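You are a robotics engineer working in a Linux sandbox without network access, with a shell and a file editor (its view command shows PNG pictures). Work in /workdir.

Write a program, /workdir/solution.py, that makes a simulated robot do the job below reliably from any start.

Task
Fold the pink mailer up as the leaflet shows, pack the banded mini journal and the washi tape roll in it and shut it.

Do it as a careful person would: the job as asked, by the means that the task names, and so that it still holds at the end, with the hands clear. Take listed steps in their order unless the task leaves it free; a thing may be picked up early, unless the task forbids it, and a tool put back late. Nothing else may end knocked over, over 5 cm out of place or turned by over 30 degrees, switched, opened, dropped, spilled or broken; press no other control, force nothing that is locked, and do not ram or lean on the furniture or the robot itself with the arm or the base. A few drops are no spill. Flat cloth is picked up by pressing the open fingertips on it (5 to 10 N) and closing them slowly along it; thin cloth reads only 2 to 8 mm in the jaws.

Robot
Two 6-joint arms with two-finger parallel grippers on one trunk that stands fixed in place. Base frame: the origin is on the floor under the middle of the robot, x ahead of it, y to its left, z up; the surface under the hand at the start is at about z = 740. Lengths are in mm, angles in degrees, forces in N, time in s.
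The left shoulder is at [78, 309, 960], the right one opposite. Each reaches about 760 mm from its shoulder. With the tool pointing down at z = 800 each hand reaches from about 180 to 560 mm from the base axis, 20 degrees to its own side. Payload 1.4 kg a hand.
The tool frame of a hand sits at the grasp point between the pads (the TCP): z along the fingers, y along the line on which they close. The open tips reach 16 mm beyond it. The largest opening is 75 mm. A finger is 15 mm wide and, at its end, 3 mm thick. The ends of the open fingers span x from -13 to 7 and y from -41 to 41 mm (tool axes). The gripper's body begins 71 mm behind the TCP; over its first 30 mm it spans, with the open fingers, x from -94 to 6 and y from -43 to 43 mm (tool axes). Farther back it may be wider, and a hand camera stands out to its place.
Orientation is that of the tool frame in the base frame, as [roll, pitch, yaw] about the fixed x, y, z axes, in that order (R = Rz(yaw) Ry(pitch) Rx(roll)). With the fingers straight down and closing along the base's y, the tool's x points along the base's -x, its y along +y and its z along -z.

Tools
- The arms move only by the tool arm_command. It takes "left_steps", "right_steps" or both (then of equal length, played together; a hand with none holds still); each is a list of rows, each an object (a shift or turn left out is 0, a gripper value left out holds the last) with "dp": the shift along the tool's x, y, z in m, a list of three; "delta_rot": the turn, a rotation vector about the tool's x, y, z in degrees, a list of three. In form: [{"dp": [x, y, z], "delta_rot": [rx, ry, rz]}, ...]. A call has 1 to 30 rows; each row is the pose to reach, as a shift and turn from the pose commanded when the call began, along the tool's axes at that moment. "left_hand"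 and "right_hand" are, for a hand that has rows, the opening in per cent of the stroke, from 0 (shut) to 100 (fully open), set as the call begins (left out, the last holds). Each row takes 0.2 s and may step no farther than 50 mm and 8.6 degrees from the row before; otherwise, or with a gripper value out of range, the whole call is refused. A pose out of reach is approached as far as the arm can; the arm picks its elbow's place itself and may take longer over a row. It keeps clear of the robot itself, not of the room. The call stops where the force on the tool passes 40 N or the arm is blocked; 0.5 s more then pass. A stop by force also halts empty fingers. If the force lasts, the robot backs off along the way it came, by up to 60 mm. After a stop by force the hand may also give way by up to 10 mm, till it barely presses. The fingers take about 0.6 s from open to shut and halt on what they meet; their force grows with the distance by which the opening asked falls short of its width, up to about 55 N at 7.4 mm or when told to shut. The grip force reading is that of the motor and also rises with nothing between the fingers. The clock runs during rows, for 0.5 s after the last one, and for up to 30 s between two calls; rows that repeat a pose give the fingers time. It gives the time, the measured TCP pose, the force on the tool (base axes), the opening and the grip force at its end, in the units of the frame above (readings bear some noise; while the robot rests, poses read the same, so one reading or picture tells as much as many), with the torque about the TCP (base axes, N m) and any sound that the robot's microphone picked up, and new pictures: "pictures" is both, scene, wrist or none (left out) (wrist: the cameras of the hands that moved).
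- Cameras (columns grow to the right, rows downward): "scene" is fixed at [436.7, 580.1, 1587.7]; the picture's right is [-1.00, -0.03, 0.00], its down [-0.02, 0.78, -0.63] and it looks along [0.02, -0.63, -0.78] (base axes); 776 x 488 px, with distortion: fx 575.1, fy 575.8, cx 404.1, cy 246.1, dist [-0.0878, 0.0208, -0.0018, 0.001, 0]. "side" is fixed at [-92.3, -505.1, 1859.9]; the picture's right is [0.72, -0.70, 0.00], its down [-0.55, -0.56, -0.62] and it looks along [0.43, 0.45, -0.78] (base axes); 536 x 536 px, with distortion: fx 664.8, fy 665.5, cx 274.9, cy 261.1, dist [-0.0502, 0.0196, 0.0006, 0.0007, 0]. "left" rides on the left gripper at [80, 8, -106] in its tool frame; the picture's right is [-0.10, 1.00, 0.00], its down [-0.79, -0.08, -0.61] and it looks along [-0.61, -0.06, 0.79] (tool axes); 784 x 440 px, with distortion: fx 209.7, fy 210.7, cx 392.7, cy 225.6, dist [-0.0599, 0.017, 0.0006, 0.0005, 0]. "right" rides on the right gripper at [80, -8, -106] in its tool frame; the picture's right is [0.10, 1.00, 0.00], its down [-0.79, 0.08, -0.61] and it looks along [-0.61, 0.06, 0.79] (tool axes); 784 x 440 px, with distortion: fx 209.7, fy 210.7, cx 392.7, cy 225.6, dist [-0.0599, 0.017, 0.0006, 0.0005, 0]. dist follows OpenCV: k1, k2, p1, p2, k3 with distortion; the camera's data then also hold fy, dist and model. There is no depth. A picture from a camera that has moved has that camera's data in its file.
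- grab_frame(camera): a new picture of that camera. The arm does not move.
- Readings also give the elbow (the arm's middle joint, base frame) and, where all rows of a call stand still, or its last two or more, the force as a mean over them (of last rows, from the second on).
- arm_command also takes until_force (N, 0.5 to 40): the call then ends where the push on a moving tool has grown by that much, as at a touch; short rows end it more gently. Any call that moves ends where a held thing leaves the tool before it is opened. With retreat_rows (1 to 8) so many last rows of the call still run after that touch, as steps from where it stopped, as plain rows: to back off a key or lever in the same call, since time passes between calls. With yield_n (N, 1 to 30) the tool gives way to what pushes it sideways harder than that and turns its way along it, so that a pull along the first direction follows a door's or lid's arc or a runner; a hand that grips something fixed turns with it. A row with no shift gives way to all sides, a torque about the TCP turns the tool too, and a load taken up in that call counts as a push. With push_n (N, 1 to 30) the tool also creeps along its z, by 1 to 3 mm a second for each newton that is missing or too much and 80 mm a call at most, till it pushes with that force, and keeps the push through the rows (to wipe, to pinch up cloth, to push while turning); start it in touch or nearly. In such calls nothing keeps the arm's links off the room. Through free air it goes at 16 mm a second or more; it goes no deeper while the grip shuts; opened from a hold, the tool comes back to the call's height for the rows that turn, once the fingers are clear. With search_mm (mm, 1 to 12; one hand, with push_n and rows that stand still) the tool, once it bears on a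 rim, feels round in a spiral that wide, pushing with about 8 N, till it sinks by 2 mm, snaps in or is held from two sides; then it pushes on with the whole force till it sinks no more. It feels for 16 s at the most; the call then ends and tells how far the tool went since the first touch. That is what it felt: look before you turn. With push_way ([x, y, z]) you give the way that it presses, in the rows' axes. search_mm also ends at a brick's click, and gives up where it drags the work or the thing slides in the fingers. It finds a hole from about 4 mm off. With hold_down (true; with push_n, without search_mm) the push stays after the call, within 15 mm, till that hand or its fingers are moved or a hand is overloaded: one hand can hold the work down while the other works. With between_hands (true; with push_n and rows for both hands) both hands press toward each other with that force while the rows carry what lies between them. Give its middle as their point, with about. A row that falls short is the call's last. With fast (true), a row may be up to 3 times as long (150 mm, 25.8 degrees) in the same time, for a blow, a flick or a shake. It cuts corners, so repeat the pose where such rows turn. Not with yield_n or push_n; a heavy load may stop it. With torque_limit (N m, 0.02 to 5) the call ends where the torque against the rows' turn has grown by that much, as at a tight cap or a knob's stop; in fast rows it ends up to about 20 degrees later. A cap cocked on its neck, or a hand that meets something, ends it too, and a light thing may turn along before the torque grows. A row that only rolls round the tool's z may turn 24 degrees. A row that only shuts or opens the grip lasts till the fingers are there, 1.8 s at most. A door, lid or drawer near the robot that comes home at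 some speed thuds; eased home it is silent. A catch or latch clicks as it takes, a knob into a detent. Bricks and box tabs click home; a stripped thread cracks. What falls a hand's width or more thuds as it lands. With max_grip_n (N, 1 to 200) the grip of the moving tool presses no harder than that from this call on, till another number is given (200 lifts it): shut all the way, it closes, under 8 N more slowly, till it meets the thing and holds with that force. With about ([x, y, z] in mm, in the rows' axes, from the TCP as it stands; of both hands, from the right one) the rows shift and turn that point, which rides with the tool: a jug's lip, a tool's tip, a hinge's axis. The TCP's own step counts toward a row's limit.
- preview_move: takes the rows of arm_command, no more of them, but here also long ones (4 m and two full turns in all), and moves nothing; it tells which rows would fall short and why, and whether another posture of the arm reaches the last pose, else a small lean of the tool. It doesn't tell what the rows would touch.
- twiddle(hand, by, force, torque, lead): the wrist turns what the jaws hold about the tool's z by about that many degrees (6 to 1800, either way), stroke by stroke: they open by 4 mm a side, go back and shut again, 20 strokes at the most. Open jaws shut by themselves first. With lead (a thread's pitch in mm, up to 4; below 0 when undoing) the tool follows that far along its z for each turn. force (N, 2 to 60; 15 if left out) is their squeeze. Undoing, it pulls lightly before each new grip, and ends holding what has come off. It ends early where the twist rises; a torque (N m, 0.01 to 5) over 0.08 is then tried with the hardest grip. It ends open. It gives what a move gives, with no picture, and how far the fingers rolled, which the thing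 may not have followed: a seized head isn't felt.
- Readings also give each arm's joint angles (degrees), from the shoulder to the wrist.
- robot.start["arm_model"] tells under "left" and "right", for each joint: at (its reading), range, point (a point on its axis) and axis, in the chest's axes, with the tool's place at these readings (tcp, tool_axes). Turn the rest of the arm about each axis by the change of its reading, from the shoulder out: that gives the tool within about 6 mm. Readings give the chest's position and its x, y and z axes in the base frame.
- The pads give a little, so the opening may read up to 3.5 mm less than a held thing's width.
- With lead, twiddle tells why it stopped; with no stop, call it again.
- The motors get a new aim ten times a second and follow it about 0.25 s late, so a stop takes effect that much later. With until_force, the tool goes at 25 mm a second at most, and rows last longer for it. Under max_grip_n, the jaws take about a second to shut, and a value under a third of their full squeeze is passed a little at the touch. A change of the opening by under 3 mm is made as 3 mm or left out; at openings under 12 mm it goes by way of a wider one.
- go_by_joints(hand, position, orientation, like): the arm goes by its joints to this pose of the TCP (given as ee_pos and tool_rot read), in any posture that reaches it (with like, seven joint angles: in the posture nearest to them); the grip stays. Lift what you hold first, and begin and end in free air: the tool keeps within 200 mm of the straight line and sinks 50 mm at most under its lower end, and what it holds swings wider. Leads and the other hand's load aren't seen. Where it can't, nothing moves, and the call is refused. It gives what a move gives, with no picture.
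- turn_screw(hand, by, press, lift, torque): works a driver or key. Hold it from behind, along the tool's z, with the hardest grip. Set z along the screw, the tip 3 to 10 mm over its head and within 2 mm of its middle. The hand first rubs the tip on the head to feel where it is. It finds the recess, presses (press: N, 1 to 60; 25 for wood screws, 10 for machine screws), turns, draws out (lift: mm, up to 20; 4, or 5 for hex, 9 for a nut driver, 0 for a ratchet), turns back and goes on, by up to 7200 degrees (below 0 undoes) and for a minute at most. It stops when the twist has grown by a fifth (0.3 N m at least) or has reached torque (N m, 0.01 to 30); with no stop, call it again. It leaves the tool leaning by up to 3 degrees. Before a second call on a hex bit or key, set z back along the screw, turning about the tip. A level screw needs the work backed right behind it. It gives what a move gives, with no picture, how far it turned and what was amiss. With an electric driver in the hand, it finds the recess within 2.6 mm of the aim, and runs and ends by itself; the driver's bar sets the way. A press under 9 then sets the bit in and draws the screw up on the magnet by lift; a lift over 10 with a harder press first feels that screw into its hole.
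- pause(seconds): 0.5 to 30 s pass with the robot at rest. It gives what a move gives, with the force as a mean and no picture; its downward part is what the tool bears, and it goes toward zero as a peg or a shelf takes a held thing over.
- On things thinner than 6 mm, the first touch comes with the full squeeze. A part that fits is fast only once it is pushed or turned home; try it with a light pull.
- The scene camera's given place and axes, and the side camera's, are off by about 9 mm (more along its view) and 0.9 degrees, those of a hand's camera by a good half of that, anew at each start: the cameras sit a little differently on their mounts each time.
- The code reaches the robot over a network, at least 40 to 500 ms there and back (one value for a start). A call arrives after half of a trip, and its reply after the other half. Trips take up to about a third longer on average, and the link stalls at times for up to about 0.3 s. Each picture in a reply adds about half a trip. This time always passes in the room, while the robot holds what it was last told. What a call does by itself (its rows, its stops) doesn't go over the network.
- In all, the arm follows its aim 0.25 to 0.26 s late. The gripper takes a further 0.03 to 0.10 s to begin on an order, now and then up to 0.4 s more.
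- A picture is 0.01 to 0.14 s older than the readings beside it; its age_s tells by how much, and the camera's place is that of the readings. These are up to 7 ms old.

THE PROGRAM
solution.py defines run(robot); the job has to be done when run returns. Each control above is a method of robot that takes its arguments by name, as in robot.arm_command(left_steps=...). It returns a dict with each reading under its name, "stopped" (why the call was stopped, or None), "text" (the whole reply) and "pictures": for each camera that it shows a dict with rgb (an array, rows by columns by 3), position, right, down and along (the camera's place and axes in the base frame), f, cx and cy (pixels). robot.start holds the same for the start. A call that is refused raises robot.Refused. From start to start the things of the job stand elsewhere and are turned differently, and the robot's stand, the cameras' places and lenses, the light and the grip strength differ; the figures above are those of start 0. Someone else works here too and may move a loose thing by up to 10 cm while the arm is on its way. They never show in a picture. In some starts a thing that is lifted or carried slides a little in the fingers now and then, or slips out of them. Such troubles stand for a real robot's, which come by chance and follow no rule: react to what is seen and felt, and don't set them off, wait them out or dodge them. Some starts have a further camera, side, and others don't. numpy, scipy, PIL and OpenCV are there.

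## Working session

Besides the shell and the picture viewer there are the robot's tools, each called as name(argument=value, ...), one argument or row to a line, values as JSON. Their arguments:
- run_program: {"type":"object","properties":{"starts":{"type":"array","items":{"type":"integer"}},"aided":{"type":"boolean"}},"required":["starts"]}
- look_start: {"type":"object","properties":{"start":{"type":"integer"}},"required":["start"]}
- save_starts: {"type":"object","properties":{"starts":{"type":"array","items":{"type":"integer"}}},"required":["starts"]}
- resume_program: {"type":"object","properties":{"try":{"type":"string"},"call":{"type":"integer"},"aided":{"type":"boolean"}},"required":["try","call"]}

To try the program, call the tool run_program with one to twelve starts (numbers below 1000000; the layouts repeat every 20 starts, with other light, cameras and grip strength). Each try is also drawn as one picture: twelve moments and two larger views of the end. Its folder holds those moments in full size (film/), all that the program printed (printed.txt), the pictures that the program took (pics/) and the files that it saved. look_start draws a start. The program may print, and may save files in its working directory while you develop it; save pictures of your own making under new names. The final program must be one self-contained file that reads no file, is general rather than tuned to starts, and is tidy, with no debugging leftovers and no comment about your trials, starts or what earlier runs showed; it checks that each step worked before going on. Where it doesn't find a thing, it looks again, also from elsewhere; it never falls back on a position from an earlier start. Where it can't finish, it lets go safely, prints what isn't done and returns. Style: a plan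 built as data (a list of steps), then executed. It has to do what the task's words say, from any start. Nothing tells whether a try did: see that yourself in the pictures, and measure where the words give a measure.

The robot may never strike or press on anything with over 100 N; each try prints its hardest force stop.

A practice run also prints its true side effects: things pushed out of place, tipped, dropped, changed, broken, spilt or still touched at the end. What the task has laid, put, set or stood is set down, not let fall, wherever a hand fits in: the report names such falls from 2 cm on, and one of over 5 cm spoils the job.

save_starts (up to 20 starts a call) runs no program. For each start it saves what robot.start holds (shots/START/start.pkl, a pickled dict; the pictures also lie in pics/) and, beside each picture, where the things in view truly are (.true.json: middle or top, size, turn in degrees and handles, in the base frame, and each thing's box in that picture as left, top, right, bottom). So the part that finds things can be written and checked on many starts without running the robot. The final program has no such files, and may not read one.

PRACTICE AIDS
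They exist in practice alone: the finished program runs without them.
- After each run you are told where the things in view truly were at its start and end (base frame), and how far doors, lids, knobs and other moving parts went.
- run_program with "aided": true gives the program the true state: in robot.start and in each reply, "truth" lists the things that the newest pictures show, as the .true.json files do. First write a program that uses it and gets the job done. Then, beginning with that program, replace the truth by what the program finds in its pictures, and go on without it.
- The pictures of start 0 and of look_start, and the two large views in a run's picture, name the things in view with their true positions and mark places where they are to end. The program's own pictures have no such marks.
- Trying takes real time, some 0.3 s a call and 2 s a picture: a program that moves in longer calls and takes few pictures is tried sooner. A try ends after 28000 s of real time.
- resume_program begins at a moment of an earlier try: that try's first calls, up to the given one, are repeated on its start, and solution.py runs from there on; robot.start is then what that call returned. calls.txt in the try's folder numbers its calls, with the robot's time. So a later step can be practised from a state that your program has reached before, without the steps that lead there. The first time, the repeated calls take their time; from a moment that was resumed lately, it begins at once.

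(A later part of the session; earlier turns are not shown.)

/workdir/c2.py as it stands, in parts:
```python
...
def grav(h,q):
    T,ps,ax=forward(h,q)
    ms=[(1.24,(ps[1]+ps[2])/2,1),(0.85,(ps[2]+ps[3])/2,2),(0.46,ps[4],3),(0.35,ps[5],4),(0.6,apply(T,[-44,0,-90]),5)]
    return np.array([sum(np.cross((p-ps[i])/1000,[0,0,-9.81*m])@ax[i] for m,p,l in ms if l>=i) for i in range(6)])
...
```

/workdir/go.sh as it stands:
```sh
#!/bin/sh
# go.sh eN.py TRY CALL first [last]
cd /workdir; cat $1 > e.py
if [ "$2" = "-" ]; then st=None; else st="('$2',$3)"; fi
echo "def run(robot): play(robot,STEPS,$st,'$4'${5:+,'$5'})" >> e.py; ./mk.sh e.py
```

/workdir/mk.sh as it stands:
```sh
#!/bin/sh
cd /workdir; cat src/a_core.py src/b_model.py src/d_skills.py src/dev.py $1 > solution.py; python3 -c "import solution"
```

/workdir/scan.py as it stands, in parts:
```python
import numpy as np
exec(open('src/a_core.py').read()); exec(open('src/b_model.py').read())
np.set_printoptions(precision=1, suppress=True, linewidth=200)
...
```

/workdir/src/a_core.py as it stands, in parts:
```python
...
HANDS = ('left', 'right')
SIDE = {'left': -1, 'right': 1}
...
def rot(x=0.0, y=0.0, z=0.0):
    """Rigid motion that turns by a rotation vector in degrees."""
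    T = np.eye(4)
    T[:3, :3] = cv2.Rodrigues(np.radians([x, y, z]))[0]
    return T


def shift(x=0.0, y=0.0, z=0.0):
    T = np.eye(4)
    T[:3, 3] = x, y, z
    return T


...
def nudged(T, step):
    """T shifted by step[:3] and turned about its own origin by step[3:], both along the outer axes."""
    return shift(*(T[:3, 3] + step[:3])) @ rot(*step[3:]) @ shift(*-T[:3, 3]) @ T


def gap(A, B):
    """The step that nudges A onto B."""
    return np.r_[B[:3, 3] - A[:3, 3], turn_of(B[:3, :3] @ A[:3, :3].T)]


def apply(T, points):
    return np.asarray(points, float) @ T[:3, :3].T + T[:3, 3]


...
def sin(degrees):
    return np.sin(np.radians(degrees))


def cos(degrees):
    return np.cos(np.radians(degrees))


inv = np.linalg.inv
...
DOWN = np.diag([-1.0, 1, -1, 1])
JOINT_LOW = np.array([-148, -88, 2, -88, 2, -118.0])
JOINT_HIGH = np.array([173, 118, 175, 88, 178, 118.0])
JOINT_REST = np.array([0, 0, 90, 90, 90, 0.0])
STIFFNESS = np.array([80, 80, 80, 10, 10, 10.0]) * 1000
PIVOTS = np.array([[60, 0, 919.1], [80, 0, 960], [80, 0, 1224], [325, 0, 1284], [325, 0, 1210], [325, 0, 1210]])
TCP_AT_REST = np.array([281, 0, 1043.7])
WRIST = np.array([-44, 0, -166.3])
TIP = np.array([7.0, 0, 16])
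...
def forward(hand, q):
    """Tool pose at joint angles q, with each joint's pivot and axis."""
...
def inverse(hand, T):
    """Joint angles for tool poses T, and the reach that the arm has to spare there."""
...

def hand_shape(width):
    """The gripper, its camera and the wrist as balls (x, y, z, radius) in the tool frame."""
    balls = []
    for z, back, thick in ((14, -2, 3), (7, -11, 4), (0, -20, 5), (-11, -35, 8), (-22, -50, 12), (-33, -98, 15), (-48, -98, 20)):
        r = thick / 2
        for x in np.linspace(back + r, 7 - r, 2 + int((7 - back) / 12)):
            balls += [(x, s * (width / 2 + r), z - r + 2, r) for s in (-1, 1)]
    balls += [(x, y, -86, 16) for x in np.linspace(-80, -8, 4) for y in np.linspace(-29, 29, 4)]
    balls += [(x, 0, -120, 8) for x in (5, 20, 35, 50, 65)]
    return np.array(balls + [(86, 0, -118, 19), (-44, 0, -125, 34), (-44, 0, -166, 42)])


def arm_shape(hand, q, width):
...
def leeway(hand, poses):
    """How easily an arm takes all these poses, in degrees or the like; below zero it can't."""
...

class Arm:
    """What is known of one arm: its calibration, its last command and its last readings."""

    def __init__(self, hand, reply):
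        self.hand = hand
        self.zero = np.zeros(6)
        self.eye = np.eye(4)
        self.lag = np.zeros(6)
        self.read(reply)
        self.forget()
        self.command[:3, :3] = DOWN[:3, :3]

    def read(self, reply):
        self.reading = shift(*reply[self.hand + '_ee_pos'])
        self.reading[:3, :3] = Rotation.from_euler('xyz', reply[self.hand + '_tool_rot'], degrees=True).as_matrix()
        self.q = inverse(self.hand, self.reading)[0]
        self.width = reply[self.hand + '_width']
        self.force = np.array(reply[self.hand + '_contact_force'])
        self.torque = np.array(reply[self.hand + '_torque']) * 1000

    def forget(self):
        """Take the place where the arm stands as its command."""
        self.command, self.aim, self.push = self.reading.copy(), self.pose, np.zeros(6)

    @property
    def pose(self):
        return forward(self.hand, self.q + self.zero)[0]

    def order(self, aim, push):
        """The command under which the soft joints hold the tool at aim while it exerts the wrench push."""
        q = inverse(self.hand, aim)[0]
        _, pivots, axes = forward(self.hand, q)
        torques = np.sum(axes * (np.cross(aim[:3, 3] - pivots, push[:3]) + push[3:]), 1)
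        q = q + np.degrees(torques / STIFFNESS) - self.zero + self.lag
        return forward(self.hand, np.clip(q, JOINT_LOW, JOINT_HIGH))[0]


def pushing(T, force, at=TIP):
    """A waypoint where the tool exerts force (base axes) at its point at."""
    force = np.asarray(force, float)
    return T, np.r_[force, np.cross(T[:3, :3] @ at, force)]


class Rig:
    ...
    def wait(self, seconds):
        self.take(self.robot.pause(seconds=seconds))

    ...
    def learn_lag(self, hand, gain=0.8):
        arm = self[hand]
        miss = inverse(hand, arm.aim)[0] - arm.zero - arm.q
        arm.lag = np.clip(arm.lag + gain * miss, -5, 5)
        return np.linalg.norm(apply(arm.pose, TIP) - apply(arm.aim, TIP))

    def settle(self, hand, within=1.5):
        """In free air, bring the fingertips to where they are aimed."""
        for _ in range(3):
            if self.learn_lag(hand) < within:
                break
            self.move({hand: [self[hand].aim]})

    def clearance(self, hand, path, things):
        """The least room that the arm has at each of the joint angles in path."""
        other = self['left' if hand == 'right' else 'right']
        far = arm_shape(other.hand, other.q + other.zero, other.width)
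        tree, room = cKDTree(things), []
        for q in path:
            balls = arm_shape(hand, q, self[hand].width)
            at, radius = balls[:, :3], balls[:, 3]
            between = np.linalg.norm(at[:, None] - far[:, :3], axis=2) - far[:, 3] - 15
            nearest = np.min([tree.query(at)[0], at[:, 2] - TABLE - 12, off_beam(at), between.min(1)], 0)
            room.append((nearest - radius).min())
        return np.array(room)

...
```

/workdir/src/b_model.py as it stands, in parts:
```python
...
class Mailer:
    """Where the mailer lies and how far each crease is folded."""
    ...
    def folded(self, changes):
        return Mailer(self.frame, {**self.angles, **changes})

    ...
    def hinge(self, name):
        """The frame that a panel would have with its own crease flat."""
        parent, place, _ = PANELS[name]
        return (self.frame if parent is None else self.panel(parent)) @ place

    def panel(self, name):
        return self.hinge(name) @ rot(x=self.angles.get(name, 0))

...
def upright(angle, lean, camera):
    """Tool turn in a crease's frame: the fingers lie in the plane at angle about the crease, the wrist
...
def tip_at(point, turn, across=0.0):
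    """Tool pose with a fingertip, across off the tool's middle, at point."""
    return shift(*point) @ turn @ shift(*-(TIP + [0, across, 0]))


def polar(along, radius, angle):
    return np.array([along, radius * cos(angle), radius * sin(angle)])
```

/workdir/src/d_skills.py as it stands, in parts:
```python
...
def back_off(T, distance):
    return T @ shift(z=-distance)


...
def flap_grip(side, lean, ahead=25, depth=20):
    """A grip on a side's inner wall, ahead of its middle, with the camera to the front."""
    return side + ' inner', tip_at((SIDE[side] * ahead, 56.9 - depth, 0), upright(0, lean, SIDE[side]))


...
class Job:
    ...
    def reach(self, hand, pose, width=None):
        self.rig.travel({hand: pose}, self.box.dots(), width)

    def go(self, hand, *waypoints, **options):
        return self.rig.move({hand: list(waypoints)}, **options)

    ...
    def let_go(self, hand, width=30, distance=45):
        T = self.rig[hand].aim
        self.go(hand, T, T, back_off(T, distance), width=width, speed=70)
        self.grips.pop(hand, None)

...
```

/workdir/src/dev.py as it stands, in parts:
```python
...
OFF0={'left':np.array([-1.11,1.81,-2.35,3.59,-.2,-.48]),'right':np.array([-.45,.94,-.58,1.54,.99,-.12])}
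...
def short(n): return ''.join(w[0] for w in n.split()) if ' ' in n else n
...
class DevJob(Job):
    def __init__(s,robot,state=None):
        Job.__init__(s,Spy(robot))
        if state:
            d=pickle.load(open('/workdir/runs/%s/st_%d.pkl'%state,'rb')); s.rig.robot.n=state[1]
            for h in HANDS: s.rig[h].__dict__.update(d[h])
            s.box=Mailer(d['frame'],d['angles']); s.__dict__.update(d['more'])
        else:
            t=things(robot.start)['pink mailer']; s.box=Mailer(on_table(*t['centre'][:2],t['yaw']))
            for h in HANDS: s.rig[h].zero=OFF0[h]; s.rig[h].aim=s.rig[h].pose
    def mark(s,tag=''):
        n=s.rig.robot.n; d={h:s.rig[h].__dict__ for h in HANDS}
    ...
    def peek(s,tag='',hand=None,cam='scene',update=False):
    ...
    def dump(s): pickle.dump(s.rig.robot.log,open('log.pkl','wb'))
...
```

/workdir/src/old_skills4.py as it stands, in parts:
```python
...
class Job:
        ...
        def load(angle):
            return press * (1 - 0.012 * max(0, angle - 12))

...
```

```bash
cd /workdir; cat > c3.py <<'E'
from c2 import *
for s in (0,13):
  D,_=pickle.load(open('cal%d.pkl'%s,'rb'))
  for h in HANDS:
    d=[x for x in D if x['hand']==h]
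    # hysteresis: compare revisits
    out=[]
    for a,b in zip(d,d[1:]):
        if a['way']==1 and b['way']==-1:
            eye=inv(a['reading'])@a['given']
            qa=inverse(h,a['true']@inv(eye))[0]-a['q']; qb=inverse(h,b['true']@inv(eye))[0]-b['q']
            out.append(np.r_[qa-qb,a['q']-b['q']])
    print(s,h,'revisit d(err)',np.median(out,0)[:6],'d(q)',np.median(out,0)[6:],'sd',np.std(out,0)[:6])
D,_=pickle.load(open('cal0.pkl','rb'))
for h in ('left',):
    d=[x for x in D if x['hand']==h]; eye=inv(d[0]['reading'])@d[0]['given']@shift(-1.4,1.1,2.3)@rot(-.12,.3,.48)
    prev=None
    for x in d:
        if x['way']: prev=x['q']; continue
        e=inverse(h,x['true']@inv(eye))[0]-x['q']
        print(x['q'].round().astype(int),e,'%.2f'%(x['good']/x['n']), '' if prev is None else np.sign(x['q']-prev)[0], np.sqrt(np.diag(x['cov']))[:3]); prev=x['q']
E
python3 c3.py
```

```text
0 left revisit d(err) [ 0.3  -0.07  0.04 -0.02  0.14  0.1 ] d(q) [ 0.38 -0.38 -0.38  0.14  0.41  0.38] sd [0.07 0.05 0.06 0.11 0.11 0.08]
0 right revisit d(err) [ 0.27 -0.1   0.1  -0.02  0.05  0.01] d(q) [ 0.25 -0.77 -0.48  0.54  0.49  0.34] sd [0.08 0.19 0.27 0.17 0.14 0.1 ]
13 left revisit d(err) [ 0.24 -0.01  0.    0.08  0.1   0.06] d(q) [ 0.22 -0.56 -0.28  0.11  0.51  0.47] sd [0.08 0.08 0.13 0.11 0.09 0.07]
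13 right revisit d(err) [ 0.23 -0.1   0.09 -0.05  0.08  0.02] d(q) [ 0.28 -1.   -0.26  0.36  0.58  0.49] sd [0.03 0.13 0.2  0.17 0.07 0.03]
[-3 33 95 54 86 -3] [-0.27  1.8  -3.26  4.04 -0.93  0.35] 0.98  [1.17 0.96 1.83]
[15 31 94 46 93  6] [-0.98  2.02 -3.45  4.58 -0.64 -0.28] 1.00 1.0 [1.21 1.36 1.69]
[ -7  10 118  35  70  12] [-0.17  1.68 -2.35  3.6  -0.68  0.3 ] 0.99 -1.0 [1.43 1.44 2.38]
[ -6  14 126  39  69   1] [ 0.03  1.51 -2.37  3.23 -0.71  0.93] 0.99 1.0 [2.3  3.24 3.18]
[  6  16 119  40  84   3] [-0.66  1.89 -3.2   4.34 -0.54  0.13] 1.00 1.0 [1.48 1.35 1.53]
[ 22   5 127  29  74 -17] [-1.45  1.96 -2.37  3.77 -0.51 -0.85] 0.99 1.0 [1.13 1.3  1.36]
[ 32   2 122  40  90 -26] [-1.42  1.92 -2.25  3.47 -0.5  -0.96] 0.98 1.0 [1.23 2.04 1.7 ]
[ 35   7 126  31  74 -43] [-2.23  1.83 -2.14  3.85 -0.64 -1.68] 0.93 1.0 [1.14 1.68 1.65]
[ 49  17 111  45  89 -58] [-1.82  1.82 -1.98  3.38 -0.18 -1.04] 0.97 1.0 [2.32 2.67 2.86]
[ 27  10 112  59  82 -62] [-1.66  2.17 -2.93  3.75 -0.39 -1.2 ] 0.98 -1.0 [1.53 1.43 1.98]
[ 25  34  89  50  74 -34] [-1.51  2.07 -3.41  4.59 -0.42 -0.76] 0.95 -1.0 [1.24 1.24 0.92]
[-6 36 98 55 61 -7] [-0.24  2.02 -3.65  4.13 -0.87  0.26] 0.99 -1.0 [1.38 1.01 1.69]
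[-19  23 118  39  39   2] [-0.05  1.45 -2.47  3.14 -0.86  0.89] 0.99 -1.0 [1.56 1.28 2.8 ]
[-25  25 125  28  36  -3] [ 0.57  0.98 -2.03  2.65 -0.86  1.79] 0.92 -1.0 [1.76 1.59 2.68]
[ -9  25 122  30  48  19] [-0.52  1.92 -3.08  3.95 -0.94  0.13] 1.00 1.0 [1.81 2.23 2.17]
[ 15  13 115  23  76  35] [-0.74  1.65 -2.25  3.72 -0.23 -0.34] 1.00 1.0 [1.29 2.04 1.51]
[ 35   0 135   5  89  26] [-1.4   1.79 -1.74  3.37 -0.44 -0.89] 0.99 1.0 [0.82 1.53 0.74]
[ 29  -4 141  11  77  14] [-1.33  2.01 -2.03  3.48 -0.44 -0.99] 0.99 -1.0 [1.   1.67 1.09]
[ 40  13 120  22  78   4] [-1.81  1.6  -2.12  4.04 -0.3  -1.2 ] 0.93 1.0 [1.3  2.75 1.25]
[ 48  20 114  28  93  31] [-1.83  1.83 -2.5   4.18 -0.18 -1.24] 0.99 1.0 [0.68 1.6  0.95]
[34 26 94 42 94 37] [-0.9   1.85 -2.85  4.2  -0.09 -0.62] 0.96 -1.0 [1.07 2.57 0.76]
[53 46 78 53 94 22] [-1.75  2.29 -3.6   4.69  0.19 -0.78] 1.00 1.0 [0.61 1.35 1.07]
[ 38  24 108  17 115 -10] [-1.19  1.45 -1.93  3.61 -0.42 -0.82] 0.99 -1.0 [1.99 3.72 2.36]
[ 56   8 122  25 101 -35] [-1.92  1.6  -1.17  2.74 -0.36 -1.29] 0.95 1.0 [2.04 2.94 2.07]
[ 12  -1 130  15  79 -38] [-0.8   1.88 -2.06  3.41 -0.6  -0.35] 0.99 -1.0 [1.03 0.86 1.52]
[  6  11 129  38  52 -39] [-0.85  1.99 -2.93  3.95 -0.53 -0.42] 0.96 -1.0 [1.37 1.02 1.52]
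[-29  -4 134  36  55 -10] [ 0.41  1.75 -1.81  2.43 -0.87  1.31] 0.94 -1.0 [2.56 1.91 3.33]
[ 33  16 141 -27 110   3] [-1.24  1.18 -1.35  3.06 -0.66 -0.9 ] 0.93 1.0 [3.12 3.69 1.23]
[ 33  27 105  24  74  58] [-1.06  1.86 -2.99  4.63  0.23 -0.71] 0.97 -1.0 [0.88 1.26 0.65]
[ 33   9 123  33  95  67] [-0.9   2.04 -2.56  3.78  0.06 -0.33] 0.96 1.0 [1.38 3.08 1.82]
[ 38  33  91  44 101  93] [-0.77  2.14 -3.29  4.45  0.47 -0.2 ] 0.93 1.0 [1.14 1.17 0.75]
[39 34 82 44 98 91] [-0.72  2.2  -3.11  4.3   0.45 -0.48] 0.94 1.0 [1.54 1.43 0.92]
[ 30  17 148 -40  87 -55] [-1.86  1.41 -1.59  3.34 -1.57 -1.03] 0.91 -1.0 [0.91 0.87 1.  ]
[ 30  44  75  60  83 -91] [-1.32  2.17 -3.85  4.62 -0.15 -0.62] 0.93 1.0 [0.92 0.94 0.57]
[-10  38  79  70  49 -80] [-0.75  2.   -3.44  3.87 -1.    0.06] 0.94 -1.0 [1.21 0.81 1.57]
[ -14    6  126   63   62 -105] [ 0.11  2.27 -2.64  2.71 -1.28  0.56] 0.90 -1.0 [2.05 1.08 2.42]
```

```bash
cd /workdir; cat > c4.py <<'E'
from c2 import *
def fk2(hand,q,dp):
    s=-SIDE[hand]; axes=np.array([[0,0,-s],[0,1,0],[0,1,0],[0,1,0],[s,0,0],[0,0,s]],float); T=np.eye(4)
    for pivot,axis,angle,d in zip(PIVOTS+[0,300*s,0],axes,q-JOINT_REST,dp):
        T=T@shift(*pivot+d)@rot(*axis*angle)@shift(*-pivot)
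    return T@shift(*TCP_AT_REST+[0,300*s,0])@DOWN
for s in (0,13):
  D,_=pickle.load(open('cal%d.pkl'%s,'rb'))
  for h in HANDS:
    d=[x for x in D if x['hand']==h and x['good']/x['n']>0.85]
    G=[grav(h,x['q']) for x in d]; eye=inv(d[0]['reading'])@d[0]['given']
    dq=np.array([inverse(h,x['command'])[0]-x['q'] for x in d])
    for mode in ('off base','off base comp back trk','off tilt comp back trk','off base tilt comp back trk','off sin comp back trk','off scale comp back trk'):
      def res(v,pr=True):
        out=[]; raw=[]
        for x,g,e in zip(d,G,dq):
            q=x['q']+v[:6]; dp=np.zeros((6,3))
            if 'comp' in mode: q=q+v[6:12]*g
            if 'back' in mode: q=q+v[18:24]*np.tanh(g/0.05)
            if 'trk' in mode: q=q+v[24:30]*np.sign(e-np.median(dq,0))
            if 'base' in mode: dp[0]=v[30:33]*3
            if 'sin' in mode: q=q+v[30:36]*sin(x['q'])+v[36:42]*cos(x['q'])
            if 'scale' in mode: q=q+v[30:36]*(x['q']-JOINT_REST)/50
            T=fk2(h,q,dp)
            if 'tilt' in mode: T=shift(0,0,960)@rot(v[33],v[34],0)@shift(0,0,-960)@T
            C=T@eye@shift(*v[12:15])@rot(*v[15:18])
            r=gap(C,x['true']); out.append(np.linalg.cholesky(inv(x['cov']+np.diag([.5]*3+[.1]*3)**2)).T@r)
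            Tt=x['true']@inv(eye@shift(*v[12:15])@rot(*v[15:18])); raw.append(np.r_[apply(Tt,TIP)-apply(T,TIP),r[3:]])
        return np.r_[np.concatenate(out),v[:6]/3,v[6:12]/2,v[12:15]/5,v[15:18]/1,v[18:]/2] if pr else np.array(raw)
      f=least_squares(res,np.zeros(42),loss='soft_l1'); r=res(f.x,False)
      print(s,h,mode,len(d),'cost %.0f'%f.cost,'rms',np.sqrt((r**2).mean(0)),'x',f.x[30:][np.abs(f.x[30:])>1e-3])
      if mode in ('off base comp back trk',): print('      off',f.x[:6],'comp',f.x[6:12],'he',f.x[12:18],'b',f.x[18:24],'t',f.x[24:30])
E
python3 c4.py; python3 - <<'E'
import pickle
for s in (0,13):
    t,D=pickle.load(open('/workdir/runs/070_start%d/cal.pkl'%s,'rb')); print(t)
E
```

```text
0 left off base 48 cost 144 rms [1.37 1.14 1.3  0.38 0.41 0.23] x [ 5.38 -0.68  0.15]
0 left off base comp back trk 48 cost 95 rms [0.96 0.95 1.01 0.27 0.31 0.18] x [ 5.17 -1.16 -0.6 ]
      off [-0.74 -0.62  0.3   2.71 -0.44 -0.23] comp [ 0.    0.09  0.1   0.06 -1.27  0.  ] he [-1.8   2.66 -2.36 -0.4   0.32  0.51] b [ 0.   -0.27  0.13  0.18  0.12  0.  ] t [-0.05 -0.08 -0.01 -0.01  0.05  0.02]
0 left off tilt comp back trk 48 cost 192 rms [1.48 2.93 0.96 0.5  0.3  0.19] x [-0.28 -2.34]
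0 left off base tilt comp back trk 48 cost 48 rms [0.7  0.79 0.58 0.15 0.16 0.16] x [ 4.14 -0.89 -0.81 -0.02 -1.12]
0 left off sin comp back trk 48 cost 231 rms [1.15 2.75 1.47 0.27 0.25 0.35] x [-0.99 -0.48 -0.79 -0.87  0.71 -0.27  0.37  0.63 -0.23  0.49 -0.29  0.29]
0 left off scale comp back trk 48 cost 234 rms [1.16 2.79 1.49 0.27 0.26 0.35] x [-0.88 -0.39  0.46 -0.9   0.36 -0.23]
0 right off base 42 cost 121 rms [1.1  1.14 1.08 0.19 0.34 0.18] x [ 3.81 -0.7  -0.33]
0 right off base comp back trk 42 cost 71 rms [0.9  0.86 0.83 0.2  0.26 0.15] x [ 4.29 -0.71 -1.56]
      off [ 0.62 -1.45  1.2   1.84  0.82  0.08] comp [ 0.    0.11 -0.14  0.39 -0.25 -0.  ] he [ 1.22  1.88 -2.56  0.02  0.05 -0.08] b [ 0.   -0.6   0.51  0.16  0.15 -0.  ] t [-0.1  -0.03 -0.01 -0.    0.02  0.05]
0 right off tilt comp back trk 42 cost 165 rms [1.   2.04 0.96 0.46 0.26 0.19] x [ 0.35 -1.24]
0 right off base tilt comp back trk 42 cost 43 rms [0.68 0.74 0.64 0.15 0.17 0.1 ] x [ 3.93 -1.14 -1.54  0.17 -1.07]
0 right off sin comp back trk 42 cost 162 rms [0.99 1.86 1.16 0.35 0.26 0.31] x [-0.14 -0.8   0.36 -0.09  1.43 -0.09  0.98 -1.19 -0.03  0.59 -0.92  0.19]
0 right off scale comp back trk 42 cost 166 rms [0.94 1.95 1.12 0.37 0.24 0.3 ] x [-0.55  1.   -0.11 -1.02  1.25 -0.07]
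13 left off base 48 cost 93 rms [0.8  0.73 0.86 0.2  0.2  0.16] x [-4.87  0.17 -0.31]
13 left off base comp back trk 48 cost 53 rms [0.56 0.63 0.7  0.16 0.15 0.14] x [-4.86  0.25 -0.27]
      off [-0.61 -0.43 -0.35 -2.85 -0.8   1.83] comp [ 0.    0.07 -0.    0.38  0.59  0.  ] he [-3.94  0.73  1.09  0.51  0.17  0.26] b [ 0.   -0.19 -0.16  0.1   0.03 -0.  ] t [-0.08 -0.    0.    0.02  0.01 -0.01]
13 left off tilt comp back trk 48 cost 232 rms [1.7  2.68 1.36 0.43 0.5  0.15] x [0.41 0.93]
13 left off base tilt comp back trk 48 cost 44 rms [0.58 0.54 0.52 0.12 0.14 0.13] x [-5.03  0.14 -0.94  0.21 -0.27]
13 left off sin comp back trk 48 cost 187 rms [1.11 2.01 1.24 0.31 0.4  0.33] x [ 1.09  0.4   1.01  0.83 -0.39  0.15 -0.14 -1.54  0.08 -0.78 -0.55 -0.39]
13 left off scale comp back trk 48 cost 195 rms [1.2  2.06 1.2  0.3  0.4  0.31] x [ 0.83  0.6  -0.39  1.01  0.26  0.11]
13 right off base 47 cost 129 rms [1.05 1.33 0.93 0.17 0.27 0.22] x [ 1.42 -0.95  0.42]
13 right off base comp back trk 47 cost 78 rms [0.75 0.87 0.84 0.14 0.19 0.19] x [ 1.53 -0.84 -0.18]
      off [ 0.55 -0.66  0.22 -0.07  1.23  2.87] comp [0.   0.07 0.04 0.38 0.5  0.  ] he [-0.5   4.65 11.87 -0.48 -0.24  0.14] b [-0.   -0.29  0.1   0.14  0.01  0.  ] t [-0.09 -0.03  0.01  0.   -0.06  0.02]
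13 right off tilt comp back trk 47 cost 90 rms [0.89 1.22 0.72 0.22 0.12 0.22] x [-0.04 -0.59]
13 right off base tilt comp back trk 47 cost 52 rms [0.74 0.76 0.69 0.12 0.11 0.16] x [ 1.47 -1.09 -0.63  0.05 -0.73]
13 right off sin comp back trk 47 cost 106 rms [0.86 1.15 0.96 0.18 0.16 0.26] x [-0.37 -0.55  0.11 -0.07  0.29 -0.01 -0.08 -0.11  0.07 -0.11 -0.42  0.08]
13 right off scale comp back trk 47 cost 107 rms [0.82 1.15 0.98 0.18 0.16 0.27] x [-0.19 -0.16 -0.09 -0.1   0.12 -0.  ]
{'name': 'pink mailer', 'centre': [390.0, 70.0, 741.0], 'size': [176.0, 103.0, 3.0], 'yaw': -108.0, 'tilt': 0, 'foot_top_z': [740.0, 743.0]}
{'name': 'pink mailer', 'centre': [341.0, 152.0, 741.0], 'size': [176.0, 103.0, 3.0], 'yaw': -84.0, 'tilt': 0, 'foot_top_z': [740.0, 743.0]}
```

```bash
cd /workdir; sed -i "s/for mode in ('off base',.*/for mode in ('off base tilt','off base tilt comp','off base tilt back'):/; s/if mode in ('off base comp back trk',): print/if 1: print/" c4.py; python3 c4.py
```

```text
0 left off base tilt 48 cost 74 rms [0.82 0.85 0.89 0.16 0.21 0.17] x [ 4.33 -0.87 -1.7   0.3  -0.93]
      off [-0.71  0.71  0.4   2.88 -0.93 -0.03] comp [ 0. -0.  0.  0. -0.  0.] he [-1.75  3.07 -1.97 -0.27  0.4   0.54] b [-0.  0.  0. -0.  0. -0.] t [ 0.  0.  0. -0.  0. -0.]
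0 left off base tilt comp 48 cost 55 rms [0.66 0.83 0.63 0.15 0.17 0.16] x [ 4.18 -0.81 -1.08  0.06 -1.14]
      off [-0.7   0.6  -0.01  2.85 -0.8  -0.06] comp [-0.    0.04  0.08  0.41  0.85  0.  ] he [-1.53  1.95 -0.55 -0.28  0.35  0.47] b [ 0.  0.  0. -0. -0.  0.] t [-0. -0.  0. -0.  0. -0.]
0 left off base tilt back 48 cost 64 rms [0.86 0.81 0.7  0.15 0.16 0.18] x [ 4.08 -0.94 -1.12  0.16 -1.01]
      off [-0.77  0.65  0.21  2.76 -0.81 -0.11] comp [ 0.  0.  0. -0. -0. -0.] he [-1.72  2.34 -1.22 -0.31  0.35  0.5 ] b [-0.    0.29  0.09  0.2   0.08 -0.  ] t [-0. -0. -0.  0.  0. -0.]
0 right off base tilt 42 cost 83 rms [0.91 1.04 0.77 0.14 0.26 0.14] x [ 3.65 -1.2  -1.68 -0.05 -1.01]
      off [0.68 0.37 0.75 1.61 0.39 0.27] comp [-0. -0.  0. -0.  0. -0.] he [ 0.89  3.22 -3.67  0.1   0.03 -0.04] b [-0. -0. -0. -0. -0.  0.] t [-0. -0.  0. -0. -0. -0.]
0 right off base tilt comp 42 cost 63 rms [0.73 0.92 0.71 0.16 0.2  0.13] x [ 4.05 -1.06 -1.56  0.22 -1.23]
      off [ 0.72 -0.5   0.85  1.72  0.44  0.3 ] comp [ 0.    0.07  0.05  0.43  1.5  -0.  ] he [ 0.91  1.85 -1.99  0.05  0.1   0.02] b [ 0. -0.  0. -0.  0. -0.] t [ 0.  0.  0.  0. -0.  0.]
0 right off base tilt back 42 cost 68 rms [0.9  0.87 0.79 0.16 0.18 0.13] x [ 3.55 -1.41 -0.76  0.18 -1.23]
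      off [0.72 0.47 0.58 1.38 0.41 0.28] comp [ 0. -0.  0.  0.  0. -0.] he [ 0.74  2.01 -2.14  0.08  0.04 -0.01] b [-0.    0.21  0.25  0.18  0.2   0.  ] t [-0. -0. -0. -0. -0.  0.]
13 left off base tilt 48 cost 77 rms [0.76 0.71 0.68 0.15 0.18 0.14] x [-5.   -0.03 -1.01  0.32 -0.2 ]
      off [-0.6   0.25 -0.44 -3.13 -0.99  1.9 ] comp [-0.  0. -0.  0.  0.  0.] he [-3.73  2.49 -0.62  0.57  0.21  0.27] b [ 0. -0.  0. -0.  0. -0.] t [-0.  0.  0.  0. -0.  0.]
13 left off base tilt comp 48 cost 55 rms [0.69 0.61 0.53 0.12 0.15 0.14] x [-4.89  0.08 -0.97  0.23 -0.23]
      off [-0.61 -0.53 -0.29 -2.76 -0.96  1.88] comp [ 0.    0.07 -0.06  0.55  0.75 -0.  ] he [-3.68  0.91  0.81  0.52  0.16  0.23] b [-0.  0.  0.  0. -0.  0.] t [-0.  0.  0.  0.  0. -0.]
13 left off base tilt back 48 cost 67 rms [0.78 0.65 0.62 0.14 0.14 0.14] x [-5.19  0.1  -0.63  0.27 -0.21]
      off [-0.6   0.24 -0.41 -3.1  -0.95  1.89] comp [ 0.  0.  0.  0. -0. -0.] he [-3.69  1.63  0.32  0.53  0.18  0.25] b [ 0.    0.11 -0.18  0.14  0.06  0.  ] t [ 0.  0.  0. -0. -0.  0.]
13 right off base tilt 47 cost 94 rms [0.95 1.14 0.81 0.13 0.17 0.2 ] x [ 1.29 -1.11 -0.74 -0.26 -0.61]
      off [ 0.61  0.26  0.44 -0.22  0.78  3.09] comp [ 0.  0. -0.  0. -0. -0.] he [-0.83  5.91 10.82 -0.35 -0.34  0.12] b [ 0.  0. -0.  0. -0. -0.] t [-0.  0.  0. -0.  0. -0.]
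13 right off base tilt comp 47 cost 72 rms [0.86 0.95 0.74 0.13 0.12 0.18] x [ 1.55 -1.12 -0.64  0.06 -0.75]
      off [ 0.68 -0.35  0.36 -0.07  0.89  3.11] comp [-0.    0.05  0.05  0.38  1.03  0.  ] he [-0.86  5.01 12.11 -0.39 -0.29  0.16] b [ 0.  0.  0.  0. -0. -0.] t [-0.  0.  0.  0.  0.  0.]
13 right off base tilt back 47 cost 78 rms [0.91 1.04 0.81 0.12 0.14 0.18] x [ 1.27 -1.2   0.13  0.13 -0.91]
      off [ 0.63  0.5   0.37 -0.42  0.76  3.08] comp [ 0. -0.  0.  0. -0. -0.] he [-0.88  5.44 11.72 -0.36 -0.35  0.12] b [-0.    0.22  0.16  0.17  0.22  0.  ] t [0. 0. 0. 0. 0. 0.]
```

```bash
cd /workdir; cp -r src src_ctx7; python3 - <<'E'
p='src/a_core.py'; s=open(p).read()
s=s.replace('''STIFFNESS = np.array([80, 80, 80, 10, 10, 10.0]) * 1000
''','''STIFFNESS = np.array([80, 80, 80, 10, 10, 10.0]) * 1000
FLEX = np.array([0.05, 0.05, 0.05, 0.43, 0.6, 0.43]) / 1000
''')
s=s.replace('''def hand_shape(width):''','''def joint_torques(hand, q, push):
    """The torques in N mm with which the joints exert the wrench push, and those that the arm's weight puts on them."""
    T, pivots, axes = forward(hand, q)
    weights = ((12, pivots[1:3].mean(0), 2), (8.3, pivots[2:4].mean(0), 3), (8, pivots[4], 4), (6, apply(T, [-44, 0, -90]), 6))
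    moments = sum(np.cross(at - pivots, [0, 0, -weight]) * (np.arange(6) < joints)[:, None] for weight, at, joints in weights)
    return np.sum(axes * (np.cross(T[:3, 3] - pivots, push[:3]) + push[3:]), 1), np.sum(axes * moments, 1)


def hand_shape(width):''')
a=s.index('class Arm:'); b=s.index('def pushing(')
s=s[:a]+'''class Arm:
    """What is known of one arm: its calibration, its last command and its last readings."""

    def __init__(self, hand, reply):
        self.hand = hand
        self.calibrate(np.zeros(18))
        self.lag = np.zeros(6)
        self.read(reply)
        self.forget()
        self.command[:3, :3] = DOWN[:3, :3]

    def calibrate(self, errors):
        """errors: of the arm's foot, of its joints' zeros and of its camera's mount, six of each."""
        foot = shift(*PIVOTS[0] - [0, 300 * SIDE[self.hand], 0])
        self.errors, self.zero = errors, errors[6:12]
        self.foot, self.mount = nudged(foot, errors[:6]) @ inv(foot), nudged(np.eye(4), errors[12:])

    def read(self, reply):
        self.reading = shift(*reply[self.hand + '_ee_pos'])
        self.reading[:3, :3] = Rotation.from_euler('xyz', reply[self.hand + '_tool_rot'], degrees=True).as_matrix()
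        self.q = inverse(self.hand, self.reading)[0]
        self.width = reply[self.hand + '_width']
        self.force = np.array(reply[self.hand + '_contact_force'])

    def forget(self):
        """Take the place where the arm stands as its command."""
        self.push = np.zeros(6)
        self.command, self.aim = self.reading.copy(), self.pose

    def bend(self, q, push):
        exerted, weight = joint_torques(self.hand, q, push)
        return self.zero + FLEX * (weight - exerted)

    def place(self, q, push=np.zeros(6)):
        """Where the tool truly is when the joints read q."""
        return self.foot @ forward(self.hand, q + self.bend(q, push))[0]

    def joints(self, T, push=np.zeros(6)):
        """What the joints read when the tool truly is at T."""
        q = inverse(self.hand, inv(self.foot) @ T)[0]
        return q - self.bend(q, push)

    @property
    def pose(self):
        return self.place(self.q, self.push)

    def order(self, aim, push):
        """The command under which the soft joints hold the tool at aim while it exerts the wrench push."""
        q = self.joints(aim, push)
        q = q + np.degrees(joint_torques(self.hand, q, push)[0] / STIFFNESS) + self.lag
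        return forward(self.hand, np.clip(q, JOINT_LOW, JOINT_HIGH))[0]


'''+s[b:]
s=s.replace("miss = inverse(hand, arm.aim)[0] - arm.zero - arm.q","miss = arm.joints(arm.aim, arm.push) - arm.q")
s=s.replace("far = arm_shape(other.hand, other.q + other.zero, other.width)","far = arm_shape(other.hand, inverse(other.hand, other.pose)[0], other.width)")
open(p,'w').write(s)
p='src/dev.py'; s=open(p).read()
s=s.replace("""            s.box=Mailer(d['frame'],d['angles']); s.__dict__.update(d['more'])
""","""            s.box=Mailer(d['frame'],d['angles']); s.__dict__.update(d['more'])
            for h in HANDS:
                if 'errors' not in d[h]:
                    a=s.rig[h]; q=inverse(h,a.aim)[0]-a.zero; a.calibrate(ERR0[h]); a.aim=a.place(q,a.push)
""").replace("for h in HANDS: s.rig[h].zero=OFF0[h]; s.rig[h].aim","for h in HANDS: s.rig[h].calibrate(ERR0[h]); s.rig[h].aim")
s=s.replace([l for l in s.split('\n') if l.startswith('OFF0')][0],"ERR0=pickle.load(open('/workdir/err0.pkl','rb'))")
open(p,'w').write(s)
E
cat > c5.py <<'E'
from vlib import *
DOUBT=np.r_[12,6,6,.7,1,.7, 1,1,1,3,1.5,2.5, 4,4,6,.5,.5,.5]
class A(Arm):
    def __init__(s,h): s.hand=h
def cal(h,d):
    arm=A(h); eye=inv(d[0]['reading'])@d[0]['given']; W=[np.linalg.cholesky(inv(x['cov']+np.diag([.4]*3+[.1]*3)**2)).T for x in d]
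    def res(v):
        arm.calibrate(v*DOUBT); return np.r_[np.concatenate([w@gap(arm.place(x['q'])@arm.mount@eye,x['true']) for x,w in zip(d,W)]),v]
    f=least_squares(res,np.zeros(18),loss='soft_l1',f_scale=2); arm.calibrate(f.x*DOUBT); return arm,eye
rng=np.random.default_rng(0)
for s in (0,13):
    D,_=pickle.load(open('cal%d.pkl'%s,'rb')); E={}
    for h in HANDS:
        d=[x for x in D if x['hand']==h and x['good']/x['n']>0.85]; arm,eye=cal(h,d); E[h]=arm.errors
        r=np.array([apply(x['true']@inv(arm.mount@eye),TIP)-apply(arm.place(x['q']),TIP) for x in d])
        print(s,h,arm.errors,'rms',r.std(0),'read-true tip rms',np.sqrt(np.mean([(apply(arm.place(x['q']),TIP)-apply(x['reading'],TIP))**2 for x in d],0)))
        for n in (6,10,16):
            e=[]
            for k in range(5):
                b,_=cal(h,[d[i] for i in rng.choice(len(d),n,replace=False)]); e+=[np.r_[apply(b.place(x['q']),TIP)-apply(arm.place(x['q']),TIP),apply(b.mount,TIP)-apply(arm.mount,TIP)] for x in d]
            print('   n',n,np.sqrt(np.mean(np.square(e),0)))
    pickle.dump(E,open('err%d.pkl'%s,'wb'))
E
python3 c5.py
```

```text
0 left [13.46 -2.5  -2.08  0.09 -1.08  0.23 -0.48  0.4   0.1   2.94 -0.78 -0.21 -1.63 -0.94 -2.13 -0.52 -0.32  0.02] rms [0.66 0.84 0.59] read-true tip rms [2.7  7.53 5.38]
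   n 6 [0.95 0.67 1.15 1.02 0.73 1.2 ]
   n 10 [0.5  0.42 0.37 0.65 0.29 0.58]
   n 16 [0.26 0.23 0.42 1.28 0.81 0.7 ]
0 right [12.35 -3.43 -4.32  0.05 -1.02  0.23  0.48 -0.41  0.6   1.76  0.48  0.24  0.01  1.17 -3.12 -0.07  0.09 -0.  ] rms [0.8  0.96 0.72] read-true tip rms [1.6  8.89 5.59]
   n 6 [0.82 0.89 0.87 1.21 0.82 0.63]
   n 10 [0.43 0.33 0.64 0.66 0.81 0.56]
   n 16 [0.29 0.46 0.31 1.   0.47 0.38]
13 left [-14.91   0.46   0.2    0.18  -0.23   0.19  -0.39  -0.14  -0.69  -3.06  -0.88   1.78   0.07  -3.22   1.03  -0.3    0.48  -0.03] rms [0.72 0.6  0.57] read-true tip rms [1.71 5.54 4.77]
   n 6 [0.87 0.46 0.45 0.66 0.57 0.65]
   n 10 [0.49 0.24 0.85 0.85 0.52 0.67]
   n 16 [0.38 0.22 0.52 1.   0.42 0.62]
13 right [  4.87  -3.45  -1.4   -0.04  -0.66   0.22   0.45  -0.38   0.22  -0.03   0.92   3.3  -12.1   -0.4    5.8    0.08  -0.4    0.12] rms [0.87 0.96 0.71] read-true tip rms [1.13 3.65 1.67]
   n 6 [0.77 0.76 1.49 0.63 0.37 1.55]
   n 10 [0.57 0.51 0.86 0.3  0.45 0.82]
   n 16 [0.32 0.37 0.75 0.79 0.32 0.78]
```

```bash
cd /workdir; cat e23.py; cat runs/066_start0/printed.txt | tail -22; ls runs/066_start0/*.pkl runs/064_start0/*.pkl runs/067_start0/*.pkl; cat runs/064_start0/printed.txt | head -20
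```

```text
def s_pics(j):
    for c in ('left','right','side','scene'): j.rig.robot.grab_frame(camera=c)
    j.park('right'); j.unhold('left'); j.park('left')
    for c in ('left','right','side','scene'): j.rig.robot.grab_frame(camera=c)
STEPS=[('pics',s_pics)]
128 settled ro=4 | err [-1.5 -0.3  0.5] F [-0.1 -0.  -1. ] w 2.0
130 (4, 28, 26, 12) ro=8 ri=24 | err [-7.6 -0.2  8.1] F [12.4  1.7 -2.5] w 2.3
       front=75.4 back=68.1 ro=8.5 rt=25.2 ri=23.6
132 (4, 48, 22, 12) ro=13 rt=37 ri=23 | err [-8.9 -0.3 11.4] F [15.3 -4.6  2.9] w 2.3
       front=75.4 back=68.1 ro=12.9 rt=37.0 ri=23.1
134 (4, 68, 20, 11) ro=11 rt=62 ri=18 | err [-9.3 -1.7  8.9] F [17.4 -1.9  2. ] w 2.3
       front=75.4 back=68.1 ro=11.1 rt=62.1 ri=18.4
136 (4, 82, 10, 10) ro=11 rt=67 ri=18 | err [-7.9 -1.7  8.1] F [13.1 -2.1  1. ] w 2.3
       front=75.4 back=68.1 ro=10.7 rt=67.4 ri=17.7
138 look ro=1 rt=41 ri=17
MARK 138 top
    [362 204 -92   0   0  -1] front=75 back=68 lfe=-4 lbe=-10 li=44 rfe=95 rbe=101 rt=41 ri=17
runs/064_start0/st_124.pkl
runs/064_start0/st_137.pkl
runs/064_start0/st_158.pkl
runs/066_start0/st_138.pkl
runs/067_start0/st_146.pkl
runs/067_start0/st_168.pkl
runs/067_start0/st_171.pkl
112 scoop rt=9 ri=9 | err [-4.1  2.2 -3.5] F [ 6.5  1.5 -1.5] w 44.9
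114 scoop ro=8 rt=12 ri=12 | err [-10.5  -0.6   3.4] F [1.  0.9 1.1] w 44.4
116 scoop ro=9 rt=12 ri=11 | err [-3.  -1.3  4.7] F [2.5 0.6 3.5] w 44.4
118 scoop ro=6 rt=11 ri=11 | err [ 8.8 -1.5 -4.4] F [ 6.3 -2.3  2.6] w 44.4
120 scooped ro=6 rt=11 ri=10 | err [ 14.2  -1.3 -10.2] F [ 5.9 -0.8 -1.3] w 44.4
123 bitten | err [-2.1 -0.8  1.6] F [ 0.5 -1.4  2.1] w 2.0
124 look 
MARK 124 scoop
    [362 203 -92   0   0  -1] front=75 back=68 lfe=-4 lbe=-10 li=44 rfe=95 rbe=101 rt=25 ri=27
129 raised rt=27 ri=63 | err [-0.4 -1.4 -2.4] F [-3.8  3.1  1.1] w 2.0
134 raised ro=55 rt=12 ri=26 | err [ 3.3 -1.3 -1.2] F [-3.4  2.5 -0.6] w 2.0
137 look ro=24 rt=13 ri=33
MARK 137 raise
    [362 202 -92   0   0  -1] front=75 back=68 lfe=-4 lbe=-10 li=44 rfe=95 rbe=101 ro=24 rt=13 ri=33
143 roll ro=61 rt=17 ri=42 | err [-7.9  2.   9.9] F [ 2.2 -0.5  0.5] w 48.1
145 roll ro=90 rt=19 ri=46 | err [-6.1  1.7  5.9] F [ 3.5 -1.3  0.3] w 48.1
147 roll ro=88 rt=26 ri=63 | err [1.7 0.6 0.7] F [ 3.1 -1.9  2.8] w 48.1
149 roll ro=92 rt=29 ri=90 | err [ 6.6  0.3 -4.6] F [ 0.5 -0.6  2.1] w 48.1
151 roll rbe=98 ro=91 rt=27 ri=106 | err [ 5.7 -0.4 -3.7] F [-2.   0.9  0.8] w 48.1
153 roll rfe=89 rbe=89 ro=90 rt=25 ri=120 | err [ 0.1 -0.2 -2.3] F [-1.   0.5  2.2] w 35.7
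```

```bash
cd /workdir
cat > e25.py <<'E'
def ang(j,tag,h='right'):
    j.peek(tag,h,cam='scene'); a=j.seen.angles; print('      ',' '.join('%s=%.1f'%(short(n),a[n]) for n in ('front','back',h+' outer',h+' top',h+' inner',h+' front ear',h+' back ear')))
def s_top(j):
    h='right'; name,grip=j.grips[h]=flap_grip(h,18)
    def bent(top,inner,thrust,foot=5):
        b=j.box.folded({h+' outer':foot,h+' top':top,h+' inner':inner}); T=b.panel(name)@grip
        return pushing(T,-thrust*b.panel(h+' outer')[:3,1],apply(inv(T),b.panel(name)[:3,3]))
    for rows in ([(26,24,12),(38,22,12),(50,20,12)],[(62,18,12),(74,17,12)],[(86,16,12),(98,15,12)],[(108,15,12),(118,15,12)]):
        print('leeway',leeway(h,[bent(*rows[-1])[0]]))
        j.go(h,*[bent(*r) for r in rows],speed=50); ang(j,str(rows[-1]))
    j.rig.wait(20)
    j.go(h,bent(100,15,4),bent(85,15,0),bent(68,14,0),speed=50); j.let_go(h); ang(j,'free')
def s_roll(j,lean=30,ahead=12):
    h='right'; s=SIDE[h]; C=j.box.hinge(h+' outer'); arm=j.rig[h]
    def on_inner(ro,rt,ri,d):
        return (polar(0,57.9,ro)+polar(0,6.9,ro+rt)+polar(0,d,ro+rt+ri)+polar(0,1.5,ro+rt+ri-90))[1:]
    def jaws(A,slope,width,force=(0,0)):
        pad=TIP+[0,s*width/2,0]; T=C@tip_at((s*ahead,*A),upright(slope,lean,s),pad[1]); return pushing(T,C[:3,:3]@(0,*force),pad)
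    a=j.box.angles; rt,ri=a[h+' top'],a[h+' inner']
    A0=on_inner(0,rt,ri,46)
    j.reach(h,back_off(jaws(A0+(10,0),60,52)[0],40),52); j.go(h,jaws(A0+(10,0),60,52),speed=60); j.rig.settle(h,1.5); ang(j,'ready')
    def lift(ro,slope,d,f=2.5):
        A=on_inner(ro,80,15,d); return jaws(A,slope,52,f*np.array([-A[1],A[0]])/np.linalg.norm(A))
    for rows in ([(0,60,43),(15,58,42),(30,56,41)],[(45,56,40),(60,58,40)],[(75,62,39),(86,66,38)]):
        j.go(h,*[lift(*r) for r in rows],speed=50); ang(j,str(rows[-1])); j.rig.learn_lag(h,0.5)
    for rt,ri,d,e in ((88,18,36,38),(90,30,34,36),(90,42,32,34),(90,54,31,33),(90,66,30,31),(90,78,29,29),(90,90,28,28)):
        A=on_inner(89,rt,ri,d); B=(polar(0,57.9-(e if ri>40 else e-8),89)+polar(0,1.5,-1))[1:]; v=B-A; w=np.linalg.norm(v); slope=90+np.degrees(np.arctan2(v[1],v[0]))
        j.go(h,jaws(A,slope,w,(-2,0)),speed=30,width=w-1 if ri<90 else 0,max_grip_n=25,dwell=2 if ri<90 else 5); ang(j,'%d %d A%s B%s slope %.0f w%.0f'%(rt,ri,A,B,slope,w)); j.rig.learn_lag(h,0.4)
STEPS=[('top',s_top),('roll',s_roll)]
E
./go.sh e25.py 064_start0 124 top roll
```

```text
(no output)
```

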